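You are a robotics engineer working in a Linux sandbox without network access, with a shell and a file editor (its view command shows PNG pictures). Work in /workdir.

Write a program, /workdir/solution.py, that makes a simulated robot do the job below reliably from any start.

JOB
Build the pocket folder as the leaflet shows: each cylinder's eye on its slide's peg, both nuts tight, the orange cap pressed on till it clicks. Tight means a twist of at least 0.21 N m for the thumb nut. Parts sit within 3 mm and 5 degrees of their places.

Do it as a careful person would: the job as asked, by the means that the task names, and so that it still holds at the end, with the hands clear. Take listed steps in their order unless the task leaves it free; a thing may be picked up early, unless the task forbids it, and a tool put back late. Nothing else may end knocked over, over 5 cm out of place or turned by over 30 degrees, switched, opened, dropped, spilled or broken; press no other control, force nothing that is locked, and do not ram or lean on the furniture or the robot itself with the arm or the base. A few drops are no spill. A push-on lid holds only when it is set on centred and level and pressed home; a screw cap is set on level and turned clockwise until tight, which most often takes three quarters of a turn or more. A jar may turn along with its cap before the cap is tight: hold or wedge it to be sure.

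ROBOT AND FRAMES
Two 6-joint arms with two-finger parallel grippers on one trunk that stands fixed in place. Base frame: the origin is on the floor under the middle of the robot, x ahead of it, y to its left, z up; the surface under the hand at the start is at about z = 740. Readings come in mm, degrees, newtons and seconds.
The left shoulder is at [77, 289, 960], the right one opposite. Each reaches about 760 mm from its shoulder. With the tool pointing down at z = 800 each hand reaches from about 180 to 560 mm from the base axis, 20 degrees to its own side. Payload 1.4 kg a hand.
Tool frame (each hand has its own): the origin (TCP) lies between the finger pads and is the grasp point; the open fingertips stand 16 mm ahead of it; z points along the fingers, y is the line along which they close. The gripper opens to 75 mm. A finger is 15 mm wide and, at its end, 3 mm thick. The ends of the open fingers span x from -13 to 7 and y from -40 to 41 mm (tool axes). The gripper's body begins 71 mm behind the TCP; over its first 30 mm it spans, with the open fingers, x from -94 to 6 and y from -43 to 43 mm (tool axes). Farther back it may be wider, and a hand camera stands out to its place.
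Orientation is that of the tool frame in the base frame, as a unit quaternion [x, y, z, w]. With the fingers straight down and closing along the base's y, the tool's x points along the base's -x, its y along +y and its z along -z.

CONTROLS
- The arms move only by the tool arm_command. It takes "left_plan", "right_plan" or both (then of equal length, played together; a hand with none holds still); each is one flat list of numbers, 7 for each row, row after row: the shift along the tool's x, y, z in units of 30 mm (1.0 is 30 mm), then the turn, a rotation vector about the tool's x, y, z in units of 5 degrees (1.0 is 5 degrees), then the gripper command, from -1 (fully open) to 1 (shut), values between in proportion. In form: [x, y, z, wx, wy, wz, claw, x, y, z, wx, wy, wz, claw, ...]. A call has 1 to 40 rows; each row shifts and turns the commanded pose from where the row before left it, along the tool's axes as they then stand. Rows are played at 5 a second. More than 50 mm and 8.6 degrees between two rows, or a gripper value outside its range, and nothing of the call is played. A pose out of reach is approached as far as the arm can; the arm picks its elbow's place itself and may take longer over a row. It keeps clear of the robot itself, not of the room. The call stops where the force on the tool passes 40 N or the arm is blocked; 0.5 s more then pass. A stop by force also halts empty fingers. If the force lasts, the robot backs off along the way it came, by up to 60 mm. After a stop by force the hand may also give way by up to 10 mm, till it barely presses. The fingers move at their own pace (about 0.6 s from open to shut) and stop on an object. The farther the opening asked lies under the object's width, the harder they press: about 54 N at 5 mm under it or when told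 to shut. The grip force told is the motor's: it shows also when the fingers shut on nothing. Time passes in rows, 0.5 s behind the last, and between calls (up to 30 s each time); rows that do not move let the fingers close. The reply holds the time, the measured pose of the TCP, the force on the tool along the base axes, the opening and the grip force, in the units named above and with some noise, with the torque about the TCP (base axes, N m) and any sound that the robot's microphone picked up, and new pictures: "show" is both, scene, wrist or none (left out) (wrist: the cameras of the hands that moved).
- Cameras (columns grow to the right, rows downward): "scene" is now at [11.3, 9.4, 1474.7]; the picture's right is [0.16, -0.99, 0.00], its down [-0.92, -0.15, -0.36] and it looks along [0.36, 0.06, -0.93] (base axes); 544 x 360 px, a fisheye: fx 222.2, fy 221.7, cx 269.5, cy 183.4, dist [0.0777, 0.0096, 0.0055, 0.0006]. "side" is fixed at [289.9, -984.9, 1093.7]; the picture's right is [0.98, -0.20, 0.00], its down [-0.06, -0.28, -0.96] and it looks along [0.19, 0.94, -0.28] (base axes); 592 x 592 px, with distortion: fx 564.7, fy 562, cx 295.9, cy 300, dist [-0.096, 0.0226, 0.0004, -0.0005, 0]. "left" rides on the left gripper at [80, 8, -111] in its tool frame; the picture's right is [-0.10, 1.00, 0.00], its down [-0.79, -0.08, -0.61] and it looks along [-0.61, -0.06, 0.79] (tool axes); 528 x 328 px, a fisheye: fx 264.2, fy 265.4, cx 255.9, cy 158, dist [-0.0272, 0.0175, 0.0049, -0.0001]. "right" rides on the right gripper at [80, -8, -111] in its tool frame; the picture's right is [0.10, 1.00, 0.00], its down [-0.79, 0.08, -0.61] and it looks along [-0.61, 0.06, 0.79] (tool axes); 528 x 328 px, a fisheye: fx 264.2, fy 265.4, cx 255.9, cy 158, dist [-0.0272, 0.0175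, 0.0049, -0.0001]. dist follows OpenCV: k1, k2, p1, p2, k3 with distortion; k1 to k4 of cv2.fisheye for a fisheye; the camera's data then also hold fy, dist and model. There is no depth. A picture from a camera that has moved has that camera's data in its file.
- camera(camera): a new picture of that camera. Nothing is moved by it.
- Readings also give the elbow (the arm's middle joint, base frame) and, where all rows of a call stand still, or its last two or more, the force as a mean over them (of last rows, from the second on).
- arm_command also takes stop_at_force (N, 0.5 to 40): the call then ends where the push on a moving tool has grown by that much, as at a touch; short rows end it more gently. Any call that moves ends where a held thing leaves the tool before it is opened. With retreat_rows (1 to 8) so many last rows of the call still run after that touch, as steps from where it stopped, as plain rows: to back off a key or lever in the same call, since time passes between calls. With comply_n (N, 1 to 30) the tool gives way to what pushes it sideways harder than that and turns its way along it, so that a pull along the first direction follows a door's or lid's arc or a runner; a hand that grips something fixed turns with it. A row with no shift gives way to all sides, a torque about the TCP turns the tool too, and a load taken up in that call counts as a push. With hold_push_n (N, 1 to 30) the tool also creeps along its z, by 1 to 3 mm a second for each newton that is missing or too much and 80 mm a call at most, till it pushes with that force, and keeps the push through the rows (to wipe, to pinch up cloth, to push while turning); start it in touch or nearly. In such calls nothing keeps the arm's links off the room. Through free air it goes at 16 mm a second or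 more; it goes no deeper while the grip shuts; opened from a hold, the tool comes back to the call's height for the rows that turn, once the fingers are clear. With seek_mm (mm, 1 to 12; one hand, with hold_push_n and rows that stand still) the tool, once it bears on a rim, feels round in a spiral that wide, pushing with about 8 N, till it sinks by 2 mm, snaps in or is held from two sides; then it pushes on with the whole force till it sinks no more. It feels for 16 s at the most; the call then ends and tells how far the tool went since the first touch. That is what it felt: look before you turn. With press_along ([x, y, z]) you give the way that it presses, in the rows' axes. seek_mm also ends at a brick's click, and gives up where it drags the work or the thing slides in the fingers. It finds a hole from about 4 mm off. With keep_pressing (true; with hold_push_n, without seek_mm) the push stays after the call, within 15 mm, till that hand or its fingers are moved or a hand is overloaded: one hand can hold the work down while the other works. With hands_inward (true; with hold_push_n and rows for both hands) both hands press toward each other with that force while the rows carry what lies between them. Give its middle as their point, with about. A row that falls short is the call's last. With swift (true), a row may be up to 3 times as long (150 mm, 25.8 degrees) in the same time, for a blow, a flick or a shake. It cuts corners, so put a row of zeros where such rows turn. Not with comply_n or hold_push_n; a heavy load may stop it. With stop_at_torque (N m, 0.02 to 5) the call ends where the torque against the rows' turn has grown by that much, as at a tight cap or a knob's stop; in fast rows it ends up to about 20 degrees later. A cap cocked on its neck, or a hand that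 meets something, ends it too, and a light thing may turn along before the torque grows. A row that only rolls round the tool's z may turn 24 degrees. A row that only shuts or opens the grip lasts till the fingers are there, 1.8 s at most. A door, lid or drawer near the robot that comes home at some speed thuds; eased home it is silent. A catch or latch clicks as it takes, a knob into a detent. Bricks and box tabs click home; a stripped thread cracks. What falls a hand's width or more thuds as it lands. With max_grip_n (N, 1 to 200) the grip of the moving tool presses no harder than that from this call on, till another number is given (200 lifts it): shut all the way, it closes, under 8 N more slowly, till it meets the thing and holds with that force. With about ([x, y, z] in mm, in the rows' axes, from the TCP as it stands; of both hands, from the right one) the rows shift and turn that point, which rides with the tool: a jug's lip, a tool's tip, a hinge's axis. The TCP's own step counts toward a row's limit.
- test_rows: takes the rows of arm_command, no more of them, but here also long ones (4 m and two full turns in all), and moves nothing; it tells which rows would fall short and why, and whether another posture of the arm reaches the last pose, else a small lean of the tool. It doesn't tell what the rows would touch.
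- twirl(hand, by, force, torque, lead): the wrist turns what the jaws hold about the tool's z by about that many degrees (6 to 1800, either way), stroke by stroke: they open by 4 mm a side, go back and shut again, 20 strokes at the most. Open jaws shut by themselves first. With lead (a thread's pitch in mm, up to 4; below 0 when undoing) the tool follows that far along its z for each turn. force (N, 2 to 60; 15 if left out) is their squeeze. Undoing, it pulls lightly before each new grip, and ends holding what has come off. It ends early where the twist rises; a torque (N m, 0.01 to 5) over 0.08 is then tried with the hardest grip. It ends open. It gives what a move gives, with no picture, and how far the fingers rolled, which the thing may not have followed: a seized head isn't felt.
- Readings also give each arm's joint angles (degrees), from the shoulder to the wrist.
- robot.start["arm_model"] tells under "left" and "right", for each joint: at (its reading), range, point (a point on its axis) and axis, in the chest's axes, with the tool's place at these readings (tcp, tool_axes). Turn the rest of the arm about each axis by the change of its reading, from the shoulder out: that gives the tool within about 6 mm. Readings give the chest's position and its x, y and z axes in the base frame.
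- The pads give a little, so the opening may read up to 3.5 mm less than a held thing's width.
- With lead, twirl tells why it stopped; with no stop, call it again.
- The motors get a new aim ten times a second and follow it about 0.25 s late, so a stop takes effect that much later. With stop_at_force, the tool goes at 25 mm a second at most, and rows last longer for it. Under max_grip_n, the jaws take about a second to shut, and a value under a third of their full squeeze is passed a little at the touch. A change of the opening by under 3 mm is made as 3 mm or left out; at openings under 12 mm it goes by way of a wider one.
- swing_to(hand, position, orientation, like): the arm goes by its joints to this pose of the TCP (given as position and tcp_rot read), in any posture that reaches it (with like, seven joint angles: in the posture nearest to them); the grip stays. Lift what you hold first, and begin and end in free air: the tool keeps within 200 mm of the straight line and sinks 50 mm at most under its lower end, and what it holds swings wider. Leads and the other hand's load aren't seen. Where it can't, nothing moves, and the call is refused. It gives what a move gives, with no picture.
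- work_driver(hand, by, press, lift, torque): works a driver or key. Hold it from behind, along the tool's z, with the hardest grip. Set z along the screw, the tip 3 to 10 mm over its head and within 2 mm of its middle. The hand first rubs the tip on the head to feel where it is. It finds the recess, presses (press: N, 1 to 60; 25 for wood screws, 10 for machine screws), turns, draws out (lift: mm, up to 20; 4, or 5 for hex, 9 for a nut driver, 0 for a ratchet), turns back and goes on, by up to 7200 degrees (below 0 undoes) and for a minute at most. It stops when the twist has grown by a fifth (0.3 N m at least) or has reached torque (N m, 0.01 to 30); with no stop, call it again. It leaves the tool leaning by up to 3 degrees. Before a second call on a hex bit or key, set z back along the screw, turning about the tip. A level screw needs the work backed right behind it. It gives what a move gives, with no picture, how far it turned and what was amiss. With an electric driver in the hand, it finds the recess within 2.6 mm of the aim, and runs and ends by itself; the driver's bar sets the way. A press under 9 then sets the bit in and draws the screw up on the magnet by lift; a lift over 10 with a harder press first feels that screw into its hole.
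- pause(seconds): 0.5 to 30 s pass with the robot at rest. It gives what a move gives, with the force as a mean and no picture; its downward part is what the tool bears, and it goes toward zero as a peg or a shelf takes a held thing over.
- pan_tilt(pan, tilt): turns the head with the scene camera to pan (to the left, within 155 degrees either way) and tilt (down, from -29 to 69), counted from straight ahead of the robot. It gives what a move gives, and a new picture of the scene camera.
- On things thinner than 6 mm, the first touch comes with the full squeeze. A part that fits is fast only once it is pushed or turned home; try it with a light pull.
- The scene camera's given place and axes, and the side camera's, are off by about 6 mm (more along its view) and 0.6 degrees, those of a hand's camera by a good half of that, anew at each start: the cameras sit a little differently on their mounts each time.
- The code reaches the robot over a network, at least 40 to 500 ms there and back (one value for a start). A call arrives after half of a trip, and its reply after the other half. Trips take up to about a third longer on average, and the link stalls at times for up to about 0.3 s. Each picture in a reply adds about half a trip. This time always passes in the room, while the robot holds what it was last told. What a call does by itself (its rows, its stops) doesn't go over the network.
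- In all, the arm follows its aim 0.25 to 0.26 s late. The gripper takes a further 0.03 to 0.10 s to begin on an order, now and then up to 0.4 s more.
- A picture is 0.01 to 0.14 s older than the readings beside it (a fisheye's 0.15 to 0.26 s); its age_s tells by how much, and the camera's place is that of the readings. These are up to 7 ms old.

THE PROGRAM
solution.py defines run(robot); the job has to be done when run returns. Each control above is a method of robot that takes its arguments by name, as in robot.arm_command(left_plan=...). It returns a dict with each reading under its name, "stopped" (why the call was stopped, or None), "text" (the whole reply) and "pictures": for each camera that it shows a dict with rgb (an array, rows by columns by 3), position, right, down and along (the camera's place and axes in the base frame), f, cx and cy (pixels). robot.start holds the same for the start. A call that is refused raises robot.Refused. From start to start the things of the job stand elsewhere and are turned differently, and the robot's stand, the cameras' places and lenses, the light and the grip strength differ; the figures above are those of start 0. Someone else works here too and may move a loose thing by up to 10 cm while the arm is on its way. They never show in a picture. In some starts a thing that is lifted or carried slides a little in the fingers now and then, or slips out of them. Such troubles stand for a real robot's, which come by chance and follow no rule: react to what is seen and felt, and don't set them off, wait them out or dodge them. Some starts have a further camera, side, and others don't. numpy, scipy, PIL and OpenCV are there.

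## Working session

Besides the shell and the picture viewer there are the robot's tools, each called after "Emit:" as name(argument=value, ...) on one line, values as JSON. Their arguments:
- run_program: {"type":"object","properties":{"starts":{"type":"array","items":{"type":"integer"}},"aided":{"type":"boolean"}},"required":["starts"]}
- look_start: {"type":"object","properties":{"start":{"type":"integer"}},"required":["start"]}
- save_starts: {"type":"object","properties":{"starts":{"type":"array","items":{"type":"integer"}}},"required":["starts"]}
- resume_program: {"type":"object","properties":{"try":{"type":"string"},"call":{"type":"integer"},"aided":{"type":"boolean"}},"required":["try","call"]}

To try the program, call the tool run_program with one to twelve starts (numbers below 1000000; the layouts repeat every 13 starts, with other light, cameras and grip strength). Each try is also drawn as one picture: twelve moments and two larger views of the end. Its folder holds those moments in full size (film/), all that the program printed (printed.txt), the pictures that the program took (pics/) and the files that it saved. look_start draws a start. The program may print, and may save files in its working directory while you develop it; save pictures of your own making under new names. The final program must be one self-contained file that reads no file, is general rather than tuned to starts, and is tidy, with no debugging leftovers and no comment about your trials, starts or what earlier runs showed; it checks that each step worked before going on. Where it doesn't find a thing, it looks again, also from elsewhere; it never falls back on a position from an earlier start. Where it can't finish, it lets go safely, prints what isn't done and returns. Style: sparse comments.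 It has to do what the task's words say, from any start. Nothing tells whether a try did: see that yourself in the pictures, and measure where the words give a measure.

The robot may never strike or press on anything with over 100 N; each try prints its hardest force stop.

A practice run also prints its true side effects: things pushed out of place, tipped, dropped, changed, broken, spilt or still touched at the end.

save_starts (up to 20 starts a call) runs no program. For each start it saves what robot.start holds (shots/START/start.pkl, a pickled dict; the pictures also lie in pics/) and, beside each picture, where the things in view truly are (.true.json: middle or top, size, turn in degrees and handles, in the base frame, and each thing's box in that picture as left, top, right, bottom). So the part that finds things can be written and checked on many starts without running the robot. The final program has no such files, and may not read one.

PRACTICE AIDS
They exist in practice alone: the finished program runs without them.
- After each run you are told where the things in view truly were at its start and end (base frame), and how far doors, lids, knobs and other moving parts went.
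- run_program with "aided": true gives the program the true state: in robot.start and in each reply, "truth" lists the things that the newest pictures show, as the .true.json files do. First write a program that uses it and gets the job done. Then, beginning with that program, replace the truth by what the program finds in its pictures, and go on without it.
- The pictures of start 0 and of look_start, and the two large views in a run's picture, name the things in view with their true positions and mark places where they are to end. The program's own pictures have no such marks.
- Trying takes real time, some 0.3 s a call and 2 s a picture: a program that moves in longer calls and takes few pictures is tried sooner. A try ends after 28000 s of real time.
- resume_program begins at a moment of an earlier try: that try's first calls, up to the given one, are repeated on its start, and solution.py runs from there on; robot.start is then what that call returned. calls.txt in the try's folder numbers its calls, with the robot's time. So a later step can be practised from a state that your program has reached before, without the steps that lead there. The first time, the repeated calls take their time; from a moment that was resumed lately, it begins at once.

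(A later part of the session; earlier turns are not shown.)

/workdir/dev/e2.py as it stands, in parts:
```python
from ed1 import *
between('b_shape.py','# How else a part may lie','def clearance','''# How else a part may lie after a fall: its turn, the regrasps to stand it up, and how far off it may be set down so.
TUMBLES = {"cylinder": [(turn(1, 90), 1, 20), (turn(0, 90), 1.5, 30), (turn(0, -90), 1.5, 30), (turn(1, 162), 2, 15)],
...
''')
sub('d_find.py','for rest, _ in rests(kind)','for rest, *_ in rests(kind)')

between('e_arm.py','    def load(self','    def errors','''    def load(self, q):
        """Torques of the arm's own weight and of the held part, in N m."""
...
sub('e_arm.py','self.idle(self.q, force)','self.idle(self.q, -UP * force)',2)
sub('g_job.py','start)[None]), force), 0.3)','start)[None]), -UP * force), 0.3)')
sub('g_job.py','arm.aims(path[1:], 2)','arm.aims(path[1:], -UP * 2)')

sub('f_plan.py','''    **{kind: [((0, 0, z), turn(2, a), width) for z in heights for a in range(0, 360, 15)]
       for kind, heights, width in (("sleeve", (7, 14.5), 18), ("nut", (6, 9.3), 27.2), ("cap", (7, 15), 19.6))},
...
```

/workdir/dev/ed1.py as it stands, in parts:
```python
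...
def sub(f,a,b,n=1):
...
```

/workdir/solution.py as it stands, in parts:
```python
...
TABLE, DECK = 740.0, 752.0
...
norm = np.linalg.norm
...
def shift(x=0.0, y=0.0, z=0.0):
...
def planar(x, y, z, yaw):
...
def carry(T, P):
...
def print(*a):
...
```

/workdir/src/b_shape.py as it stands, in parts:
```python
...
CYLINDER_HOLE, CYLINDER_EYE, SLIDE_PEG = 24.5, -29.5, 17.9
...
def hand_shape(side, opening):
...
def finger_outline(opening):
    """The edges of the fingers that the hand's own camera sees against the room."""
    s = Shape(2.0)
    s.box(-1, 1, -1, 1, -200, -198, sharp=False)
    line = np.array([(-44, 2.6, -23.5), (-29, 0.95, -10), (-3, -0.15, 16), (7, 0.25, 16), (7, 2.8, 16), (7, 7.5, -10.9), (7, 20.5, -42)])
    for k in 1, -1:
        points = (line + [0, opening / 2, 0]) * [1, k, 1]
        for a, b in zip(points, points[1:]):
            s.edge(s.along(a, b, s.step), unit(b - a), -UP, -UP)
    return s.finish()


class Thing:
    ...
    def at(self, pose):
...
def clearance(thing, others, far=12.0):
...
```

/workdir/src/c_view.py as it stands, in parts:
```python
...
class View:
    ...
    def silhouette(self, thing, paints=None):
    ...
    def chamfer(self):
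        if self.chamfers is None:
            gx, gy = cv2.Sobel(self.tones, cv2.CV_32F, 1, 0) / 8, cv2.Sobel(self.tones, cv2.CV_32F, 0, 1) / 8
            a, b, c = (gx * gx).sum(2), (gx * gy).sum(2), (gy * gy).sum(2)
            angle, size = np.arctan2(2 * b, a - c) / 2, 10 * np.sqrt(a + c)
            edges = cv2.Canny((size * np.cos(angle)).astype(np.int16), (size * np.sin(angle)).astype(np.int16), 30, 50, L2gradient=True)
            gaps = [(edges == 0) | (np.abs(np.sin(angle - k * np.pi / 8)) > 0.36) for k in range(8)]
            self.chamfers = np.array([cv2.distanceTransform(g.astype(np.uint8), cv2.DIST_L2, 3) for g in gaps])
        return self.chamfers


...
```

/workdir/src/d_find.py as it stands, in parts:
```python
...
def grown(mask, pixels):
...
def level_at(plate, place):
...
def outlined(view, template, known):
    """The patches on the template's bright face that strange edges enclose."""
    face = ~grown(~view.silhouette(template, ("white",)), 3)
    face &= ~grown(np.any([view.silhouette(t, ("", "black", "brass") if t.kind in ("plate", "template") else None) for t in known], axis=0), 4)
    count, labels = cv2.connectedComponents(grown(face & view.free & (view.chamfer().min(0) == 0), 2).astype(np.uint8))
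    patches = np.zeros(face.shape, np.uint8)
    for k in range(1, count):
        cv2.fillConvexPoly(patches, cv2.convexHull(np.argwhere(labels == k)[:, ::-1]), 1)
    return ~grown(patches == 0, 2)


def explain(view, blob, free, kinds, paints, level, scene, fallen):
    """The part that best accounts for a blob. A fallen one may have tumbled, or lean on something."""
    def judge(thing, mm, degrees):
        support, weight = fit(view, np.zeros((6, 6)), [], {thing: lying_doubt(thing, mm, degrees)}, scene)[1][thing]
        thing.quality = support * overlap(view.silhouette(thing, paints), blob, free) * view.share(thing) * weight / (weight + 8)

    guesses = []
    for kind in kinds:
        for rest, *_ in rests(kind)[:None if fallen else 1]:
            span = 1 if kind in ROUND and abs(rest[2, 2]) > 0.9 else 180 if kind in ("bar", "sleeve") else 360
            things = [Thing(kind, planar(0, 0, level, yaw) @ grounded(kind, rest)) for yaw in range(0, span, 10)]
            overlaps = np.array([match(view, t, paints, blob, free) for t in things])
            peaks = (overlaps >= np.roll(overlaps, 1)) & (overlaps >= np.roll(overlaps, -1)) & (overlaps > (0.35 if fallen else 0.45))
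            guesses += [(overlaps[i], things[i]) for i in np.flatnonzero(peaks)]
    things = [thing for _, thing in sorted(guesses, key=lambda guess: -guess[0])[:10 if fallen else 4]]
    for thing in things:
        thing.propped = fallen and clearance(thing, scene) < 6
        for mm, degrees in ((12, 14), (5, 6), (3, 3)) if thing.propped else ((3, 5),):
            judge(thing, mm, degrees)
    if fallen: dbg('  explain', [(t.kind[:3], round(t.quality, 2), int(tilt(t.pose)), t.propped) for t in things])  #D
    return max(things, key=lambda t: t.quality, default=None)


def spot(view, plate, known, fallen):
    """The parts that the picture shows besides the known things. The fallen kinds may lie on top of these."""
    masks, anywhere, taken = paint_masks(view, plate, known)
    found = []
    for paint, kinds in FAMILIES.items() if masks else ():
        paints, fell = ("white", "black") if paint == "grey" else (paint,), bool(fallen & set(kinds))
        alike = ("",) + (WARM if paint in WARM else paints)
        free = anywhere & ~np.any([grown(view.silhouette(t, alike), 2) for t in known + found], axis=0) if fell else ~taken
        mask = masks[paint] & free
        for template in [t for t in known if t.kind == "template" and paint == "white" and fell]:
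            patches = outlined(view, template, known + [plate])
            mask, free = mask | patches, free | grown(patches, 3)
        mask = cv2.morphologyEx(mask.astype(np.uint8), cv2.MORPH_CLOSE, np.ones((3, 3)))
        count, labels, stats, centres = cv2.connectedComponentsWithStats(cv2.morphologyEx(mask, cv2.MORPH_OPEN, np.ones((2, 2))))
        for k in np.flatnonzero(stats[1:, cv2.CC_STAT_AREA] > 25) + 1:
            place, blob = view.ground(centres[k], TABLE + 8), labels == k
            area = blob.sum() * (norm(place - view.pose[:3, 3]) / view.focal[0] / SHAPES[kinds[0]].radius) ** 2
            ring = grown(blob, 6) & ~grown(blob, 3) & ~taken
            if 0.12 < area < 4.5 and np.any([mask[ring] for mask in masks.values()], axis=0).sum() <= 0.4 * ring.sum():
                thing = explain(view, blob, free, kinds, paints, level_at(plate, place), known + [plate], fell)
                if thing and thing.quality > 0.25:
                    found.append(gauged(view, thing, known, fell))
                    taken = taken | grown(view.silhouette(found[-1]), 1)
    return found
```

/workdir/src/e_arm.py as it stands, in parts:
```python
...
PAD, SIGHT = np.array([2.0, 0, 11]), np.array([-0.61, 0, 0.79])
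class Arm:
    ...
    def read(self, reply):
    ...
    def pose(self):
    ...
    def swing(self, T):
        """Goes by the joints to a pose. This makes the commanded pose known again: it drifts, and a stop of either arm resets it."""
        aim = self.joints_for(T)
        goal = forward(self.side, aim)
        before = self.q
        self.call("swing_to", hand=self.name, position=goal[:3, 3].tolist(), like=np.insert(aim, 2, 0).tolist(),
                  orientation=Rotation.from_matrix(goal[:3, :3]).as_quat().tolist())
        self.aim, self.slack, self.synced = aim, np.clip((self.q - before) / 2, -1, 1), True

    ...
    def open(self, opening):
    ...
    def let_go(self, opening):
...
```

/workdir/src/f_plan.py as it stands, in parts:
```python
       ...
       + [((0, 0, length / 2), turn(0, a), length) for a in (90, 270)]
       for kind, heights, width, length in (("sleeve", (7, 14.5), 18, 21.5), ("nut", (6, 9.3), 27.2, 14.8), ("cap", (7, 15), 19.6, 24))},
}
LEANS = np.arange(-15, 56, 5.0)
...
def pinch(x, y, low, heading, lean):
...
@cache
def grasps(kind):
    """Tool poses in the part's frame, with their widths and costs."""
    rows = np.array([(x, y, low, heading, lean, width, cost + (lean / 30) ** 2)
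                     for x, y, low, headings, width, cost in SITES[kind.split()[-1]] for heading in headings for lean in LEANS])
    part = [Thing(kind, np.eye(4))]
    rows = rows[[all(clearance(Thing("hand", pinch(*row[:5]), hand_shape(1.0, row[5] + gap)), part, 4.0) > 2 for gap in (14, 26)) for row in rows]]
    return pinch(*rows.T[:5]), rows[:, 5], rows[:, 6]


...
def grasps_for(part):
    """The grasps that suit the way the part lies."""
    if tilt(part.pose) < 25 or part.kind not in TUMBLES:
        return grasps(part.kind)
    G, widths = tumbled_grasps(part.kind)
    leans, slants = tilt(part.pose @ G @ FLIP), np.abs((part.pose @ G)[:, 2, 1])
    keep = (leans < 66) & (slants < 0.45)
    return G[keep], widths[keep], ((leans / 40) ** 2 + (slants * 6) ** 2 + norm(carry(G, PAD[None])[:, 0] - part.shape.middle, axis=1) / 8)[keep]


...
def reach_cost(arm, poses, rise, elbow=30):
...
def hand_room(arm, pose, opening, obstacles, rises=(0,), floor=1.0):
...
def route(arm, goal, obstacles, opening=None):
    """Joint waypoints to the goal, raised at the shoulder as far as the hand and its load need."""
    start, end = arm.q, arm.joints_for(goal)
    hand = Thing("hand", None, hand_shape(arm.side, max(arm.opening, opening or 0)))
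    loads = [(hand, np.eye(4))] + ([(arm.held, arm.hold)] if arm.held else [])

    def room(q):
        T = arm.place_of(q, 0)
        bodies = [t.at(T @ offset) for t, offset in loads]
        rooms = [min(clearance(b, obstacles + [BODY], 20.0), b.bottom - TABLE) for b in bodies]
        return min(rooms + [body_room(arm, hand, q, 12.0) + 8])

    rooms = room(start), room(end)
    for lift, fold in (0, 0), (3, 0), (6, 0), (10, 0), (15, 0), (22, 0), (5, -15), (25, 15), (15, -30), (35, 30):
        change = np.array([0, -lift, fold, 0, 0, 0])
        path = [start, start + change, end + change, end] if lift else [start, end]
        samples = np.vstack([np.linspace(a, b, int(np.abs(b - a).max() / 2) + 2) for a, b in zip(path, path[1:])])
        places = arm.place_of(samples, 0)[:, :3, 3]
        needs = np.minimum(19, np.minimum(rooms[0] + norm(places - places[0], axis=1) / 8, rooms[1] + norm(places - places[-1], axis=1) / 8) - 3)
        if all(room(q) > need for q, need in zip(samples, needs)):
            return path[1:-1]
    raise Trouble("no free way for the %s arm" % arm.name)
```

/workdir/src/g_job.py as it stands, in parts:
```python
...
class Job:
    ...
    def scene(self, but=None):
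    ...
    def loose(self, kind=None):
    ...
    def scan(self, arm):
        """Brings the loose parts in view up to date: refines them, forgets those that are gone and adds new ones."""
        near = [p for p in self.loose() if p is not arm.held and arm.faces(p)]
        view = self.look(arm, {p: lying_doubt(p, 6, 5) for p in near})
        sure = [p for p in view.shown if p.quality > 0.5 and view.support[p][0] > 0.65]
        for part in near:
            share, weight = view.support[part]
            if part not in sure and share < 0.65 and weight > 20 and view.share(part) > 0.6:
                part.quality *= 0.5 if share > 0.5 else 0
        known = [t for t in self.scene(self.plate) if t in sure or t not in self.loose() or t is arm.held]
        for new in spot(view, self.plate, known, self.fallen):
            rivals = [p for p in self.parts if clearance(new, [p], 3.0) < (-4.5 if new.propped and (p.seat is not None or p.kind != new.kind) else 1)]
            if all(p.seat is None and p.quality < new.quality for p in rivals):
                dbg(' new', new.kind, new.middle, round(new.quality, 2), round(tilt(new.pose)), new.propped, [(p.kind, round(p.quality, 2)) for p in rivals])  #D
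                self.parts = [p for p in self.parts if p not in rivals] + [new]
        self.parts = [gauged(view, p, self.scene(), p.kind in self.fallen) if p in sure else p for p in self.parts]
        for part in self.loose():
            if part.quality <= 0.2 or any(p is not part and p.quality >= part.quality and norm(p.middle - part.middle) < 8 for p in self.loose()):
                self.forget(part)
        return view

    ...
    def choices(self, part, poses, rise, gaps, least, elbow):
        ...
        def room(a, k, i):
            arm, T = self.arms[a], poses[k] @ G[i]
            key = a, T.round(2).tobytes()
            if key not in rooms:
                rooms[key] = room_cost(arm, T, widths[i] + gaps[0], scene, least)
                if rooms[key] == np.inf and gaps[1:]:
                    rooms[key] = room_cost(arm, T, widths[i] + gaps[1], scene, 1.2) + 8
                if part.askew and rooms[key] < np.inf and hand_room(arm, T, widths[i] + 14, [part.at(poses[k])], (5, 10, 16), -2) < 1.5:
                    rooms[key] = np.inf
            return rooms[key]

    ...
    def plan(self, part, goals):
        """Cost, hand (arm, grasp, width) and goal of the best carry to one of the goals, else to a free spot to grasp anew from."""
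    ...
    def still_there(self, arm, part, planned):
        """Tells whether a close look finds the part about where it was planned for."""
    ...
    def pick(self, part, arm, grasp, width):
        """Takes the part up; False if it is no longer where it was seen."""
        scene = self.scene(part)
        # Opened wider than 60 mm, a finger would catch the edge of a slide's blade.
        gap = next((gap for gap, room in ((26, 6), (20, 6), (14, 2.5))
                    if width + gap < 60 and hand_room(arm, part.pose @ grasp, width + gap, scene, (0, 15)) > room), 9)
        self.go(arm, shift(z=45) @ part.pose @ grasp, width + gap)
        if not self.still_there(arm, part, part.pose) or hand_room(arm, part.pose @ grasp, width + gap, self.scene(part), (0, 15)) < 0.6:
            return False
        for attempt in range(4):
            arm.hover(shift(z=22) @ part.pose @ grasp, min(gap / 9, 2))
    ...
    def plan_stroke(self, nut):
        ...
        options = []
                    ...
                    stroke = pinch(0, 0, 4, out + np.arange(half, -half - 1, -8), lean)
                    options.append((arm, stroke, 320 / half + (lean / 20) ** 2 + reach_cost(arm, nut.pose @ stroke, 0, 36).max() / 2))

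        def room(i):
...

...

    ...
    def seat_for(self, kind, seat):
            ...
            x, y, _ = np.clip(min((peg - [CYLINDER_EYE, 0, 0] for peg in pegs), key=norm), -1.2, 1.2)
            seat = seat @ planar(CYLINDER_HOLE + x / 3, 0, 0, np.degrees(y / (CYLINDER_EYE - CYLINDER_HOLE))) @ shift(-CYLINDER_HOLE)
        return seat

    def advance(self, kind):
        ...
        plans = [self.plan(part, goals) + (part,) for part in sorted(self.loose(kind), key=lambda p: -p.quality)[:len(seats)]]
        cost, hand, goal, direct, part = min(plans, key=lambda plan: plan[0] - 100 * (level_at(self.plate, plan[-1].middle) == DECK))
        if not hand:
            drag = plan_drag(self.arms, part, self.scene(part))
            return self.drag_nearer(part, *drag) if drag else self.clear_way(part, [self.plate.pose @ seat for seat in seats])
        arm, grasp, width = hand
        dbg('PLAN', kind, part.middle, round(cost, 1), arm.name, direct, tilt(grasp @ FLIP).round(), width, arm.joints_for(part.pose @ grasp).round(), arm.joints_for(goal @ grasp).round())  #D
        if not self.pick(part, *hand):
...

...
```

```bash
cd /workdir/dev; python3 - <<'E'
from ed1 import *
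sub('b_shape.py','''(-3, -0.15, 16), (7, 0.25, 16), (7, 2.8, 16), (7, 7.5, -10.9), (7, 20.5, -42)])''','''(-3, -0.15, 16), (7, 0.25, 16),
                     (7, 2.8, 16), (7, 7.5, -10.9), (7, 20.5, -42)])''')
sub('c_view.py','''            edges = cv2.Canny((size * np.cos(angle)).astype(np.int16), (size * np.sin(angle)).astype(np.int16), 30, 50, L2gradient=True)
''','''            dx, dy = (size * np.cos(angle)).astype(np.int16), (size * np.sin(angle)).astype(np.int16)
            edges = cv2.Canny(dx, dy, 30, 50, L2gradient=True)
''')
sub('d_find.py','''    face &= ~grown(np.any([view.silhouette(t, ("", "black", "brass") if t.kind in ("plate", "template") else None) for t in known], axis=0), 4)
''','''    covers = [view.silhouette(t, ("", "black", "brass") if t.kind in ("plate", "template") else None) for t in known]
    face &= ~grown(np.any(covers, axis=0), 4)
''')
sub('d_find.py','''            peaks = (overlaps >= np.roll(overlaps, 1)) & (overlaps >= np.roll(overlaps, -1)) & (overlaps > (0.35 if fallen else 0.45))
''','''            peaks = (overlaps >= np.roll(overlaps, 1)) & (overlaps >= np.roll(overlaps, -1))
            peaks &= overlaps > (0.35 if fallen else 0.45)
''')
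sub('e_arm.py','''"""Goes by the joints to a pose. This makes the commanded pose known again: it drifts, and a stop of either arm resets it."""''','''"""Goes by the joints to a pose, which makes the commanded pose known again: it drifts, and any stop resets it."""''')
sub('f_plan.py','''       for kind, heights, width, length in (("sleeve", (7, 14.5), 18, 21.5), ("nut", (6, 9.3), 27.2, 14.8), ("cap", (7, 15), 19.6, 24))},''','''       for kind, heights, width, length in (("sleeve", (7, 14.5), 18, 21.5), ("nut", (6, 9.3), 27.2, 14.8),
                                            ("cap", (7, 15), 19.6, 24))},''')
sub('f_plan.py','''@cache
def grasps(kind):''','''def fits_round(kind, grasp, width):
    """Tells whether the open fingers stay clear of the part itself."""
    hands = (Thing("hand", grasp, hand_shape(1.0, width + gap)) for gap in (14, 26))
    return all(clearance(hand, [Thing(kind, np.eye(4))], 4.0) > 2 for hand in hands)


@cache
def grasps(kind):''')
sub('f_plan.py','''    part = [Thing(kind, np.eye(4))]
    rows = rows[[all(clearance(Thing("hand", pinch(*row[:5]), hand_shape(1.0, row[5] + gap)), part, 4.0) > 2 for gap in (14, 26)) for row in rows]]
''','''    rows = rows[[fits_round(kind, pinch(*row[:5]), row[5]) for row in rows]]
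''')
sub('f_plan.py','''    part = [Thing(kind, np.eye(4))]
    rows = [(G, width) for G, width in rows if all(clearance(Thing("hand", G, hand_shape(1.0, width + gap)), part, 4.0) > 2 for gap in (14, 26))]
''','''    rows = [row for row in rows if fits_round(kind, *row)]
''')
sub('f_plan.py','''    keep = (leans < 66) & (slants < 0.45)
    return G[keep], widths[keep], ((leans / 40) ** 2 + (slants * 6) ** 2 + norm(carry(G, PAD[None])[:, 0] - part.shape.middle, axis=1) / 8)[keep]
''','''    levers = norm(carry(G, PAD[None])[:, 0] - part.shape.middle, axis=1)
    keep = (leans < 66) & (slants < 0.45)
    return G[keep], widths[keep], ((leans / 40) ** 2 + (slants * 6) ** 2 + levers / 8)[keep]
''')
sub('f_plan.py','''        needs = np.minimum(19, np.minimum(rooms[0] + norm(places - places[0], axis=1) / 8, rooms[1] + norm(places - places[-1], axis=1) / 8) - 3)
''','''        gone, to_go = norm(places - places[0], axis=1), norm(places - places[-1], axis=1)
        needs = np.minimum(19, np.minimum(rooms[0] + gone / 8, rooms[1] + to_go / 8) - 3)
''')
sub('g_job.py','''            rivals = [p for p in self.parts if clearance(new, [p], 3.0) < (-4.5 if new.propped and (p.seat is not None or p.kind != new.kind) else 1)]
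''','''            props = [p for p in self.parts if new.propped and (p.seat is not None or p.kind != new.kind)]
            rivals = [p for p in self.parts if clearance(new, [p], 3.0) < (-4.5 if p in props else 1)]
''')
sub('g_job.py','''            if part.quality <= 0.2 or any(p is not part and p.quality >= part.quality and norm(p.middle - part.middle) < 8 for p in self.loose()):
''','''            doubles = [p for p in self.loose() if p is not part and norm(p.middle - part.middle) < 8]
            if part.quality <= 0.2 or any(p.quality >= part.quality for p in doubles):
''')
sub('g_job.py','''                if part.askew and rooms[key] < np.inf and hand_room(arm, T, widths[i] + 14, [part.at(poses[k])], (5, 10, 16), -2) < 1.5:
                    rooms[key] = np.inf
''','''                if part.askew and rooms[key] < np.inf:
                    if hand_room(arm, T, widths[i] + 14, [part.at(poses[k])], (5, 10, 16), -2) < 1.5:
                        rooms[key] = np.inf
''')
sub('g_job.py','''        if not self.still_there(arm, part, part.pose) or hand_room(arm, part.pose @ grasp, width + gap, self.scene(part), (0, 15)) < 0.6:
            return False
''','''        if not self.still_there(arm, part, part.pose):
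            return False
        if hand_room(arm, part.pose @ grasp, width + gap, self.scene(part), (0, 15)) < 0.6:
            return False
''')
sub('g_job.py','''        scene = self.scene(part)
        arm.let_go(next((arm.width + gap for gap in (22, 15) if hand_room(arm, arm.pose, arm.width + gap, scene, (0, 15)) > 3), arm.width + 9))
''','''        gap = next((gap for gap in (22, 15) if hand_room(arm, arm.pose, arm.width + gap, self.scene(part), (0, 15)) > 3), 9)
        arm.let_go(arm.width + gap)
''')
sub('g_job.py','''                    options.append((arm, stroke, 320 / half + (lean / 20) ** 2 + reach_cost(arm, nut.pose @ stroke, 0, 36).max() / 2))
''','''                    reach = reach_cost(arm, nut.pose @ stroke, 0, 36).max()
                    options.append((arm, stroke, 320 / half + (lean / 20) ** 2 + reach / 2))
''')
sub('g_job.py','''            seat = seat @ planar(CYLINDER_HOLE + x / 3, 0, 0, np.degrees(y / (CYLINDER_EYE - CYLINDER_HOLE))) @ shift(-CYLINDER_HOLE)
''','''            yaw = np.degrees(y / (CYLINDER_EYE - CYLINDER_HOLE))
            seat = seat @ planar(CYLINDER_HOLE + x / 3, 0, 0, yaw) @ shift(-CYLINDER_HOLE)
''')
sub('g_job.py','''        cost, hand, goal, direct, part = min(plans, key=lambda plan: plan[0] - 100 * (level_at(self.plate, plan[-1].middle) == DECK))
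''','''        plans.sort(key=lambda plan: plan[0] - 100 * (level_at(self.plate, plan[-1].middle) == DECK))
        _, hand, goal, direct, part = plans[0]
        cost = plans[0][0]  #D
''')
E
./final.sh; cd /workdir; wc -l solution.py; awk 'length>132' solution.py | wc -l; grep -n "dbg\|truth\|open(\|pickle\|checkpoint\|STOP" solution.py; python3 - <<'E'
import ast,builtins,collections
src=open('/workdir/solution.py').read(); t=ast.parse(src)
names=collections.Counter(n.id for n in ast.walk(t) if isinstance(n,ast.Name) and isinstance(n.ctx,ast.Load))
attrs=collections.Counter(n.attr for n in ast.walk(t) if isinstance(n,ast.Attribute) and isinstance(n.ctx,ast.Load))
stores={n.id for n in ast.walk(t) if isinstance(n,ast.Name) and isinstance(n.ctx,ast.Store)}
defs={n.name for n in ast.walk(t) if isinstance(n,(ast.FunctionDef,ast.ClassDef))}
args={a.arg for n in ast.walk(t) if isinstance(n,ast.arguments) for a in n.args+[x for x in (n.vararg,n.kwarg) if x]}
print('unused',[d for d in defs|stores if not names[d] and not attrs[d]])
print('undefined',[n for n in names if n not in stores|defs|args and not hasattr(builtins,n)])
for f in ast.walk(t):
    if isinstance(f,ast.FunctionDef):
        L={n.id for n in ast.walk(f) if isinstance(n,ast.Name) and isinstance(n.ctx,ast.Load)}
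        S={n.id for n in ast.walk(f) if isinstance(n,ast.Name) and isinstance(n.ctx,ast.Store)}|{a.arg for a in f.args.args}
        u=S-L-{'_','self'}
        if u: print(f.name,u)
E
sed -n '/def proceed/,$p' solution.py
```

```text
1941 solution.py
0
986:    def open(self, opening):
996:        self.open(opening)
1426:            arm.open(opening)
unused ['_', '__init__']
undefined ['cache', 'np', 'ConvexHull', 'cv2', 'product', 'block_diag', 'Rotation', 're', 'trouble', 'refusal']
spot {'count'}
drag_nearer {'attempt'}
advance {'grasp', 'width'}
persist {'attempt'}
build {'step'}
withdraw {'attempt'}
    def proceed(self):
        """Works at the first of the leaflet's steps that is still open."""
        kind = next(kind for kind, seats in self.todo.items() if seats)
        slack = [p for p in self.parts if p.kind == "nut" and p.seat is not None and p not in self.tight]
        return self.tighten(slack[0]) if kind == "cap" and slack else self.advance(kind)

    def build(self):
        self.persist(self.explore)
        for step in range(30):
            self.persist(self.proceed)
            if not self.undone():
                return
        raise Trouble("the parts would not stay in their places")

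    def undone(self):
        parts = ["%d x %s" % (len(seats), kind) for kind, seats in self.todo.items() if seats]
        return parts + ["tightening the nuts"] * (len(self.tight) < 2)

    def withdraw(self):
        """Leaves the hands empty and clear of the work."""
        for attempt in range(4 if self.busy else 0):
            try:
                self.recover()
                return self.go(self.busy, home(self.busy))
            except Trouble as trouble:
                self.upset = True
                print("While withdrawing: %s." % trouble)


def run(robot):
    job = Job(robot)
    try:
        job.build()
        print("The pocket folder is built.")
    except Exception as trouble:
        job.upset = True
        print("Stopped: %s. Not done: %s." % (trouble, ", ".join(job.undone())))
    job.withdraw()
```

```bash
cd /workdir/dev; python3 - <<'E'
from ed1 import *
sub('d_find.py','count, labels, stats, centres = cv2','_, labels, stats, centres = cv2')
sub('g_job.py','''        arm, grasp, width = hand
''','''        arm = hand[0]
        _, grasp, width = hand  #D
''')
sub('g_job.py','for step in range(30):','for _ in range(30):')
E
./final.sh; cd /workdir; cp -r src dev/src_037; cp solution.py dev/final_037.py; python3 -c "
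import runpy; g=runpy.run_path('solution.py'); print([len(g['grasps'](k)[0]) for k in g['STEPS']], len(g['tumbled_grasps']('cylinder')[0]))"
```

```text
[90, 88, 88, 202, 1080, 148, 1080, 1080] 1008
```

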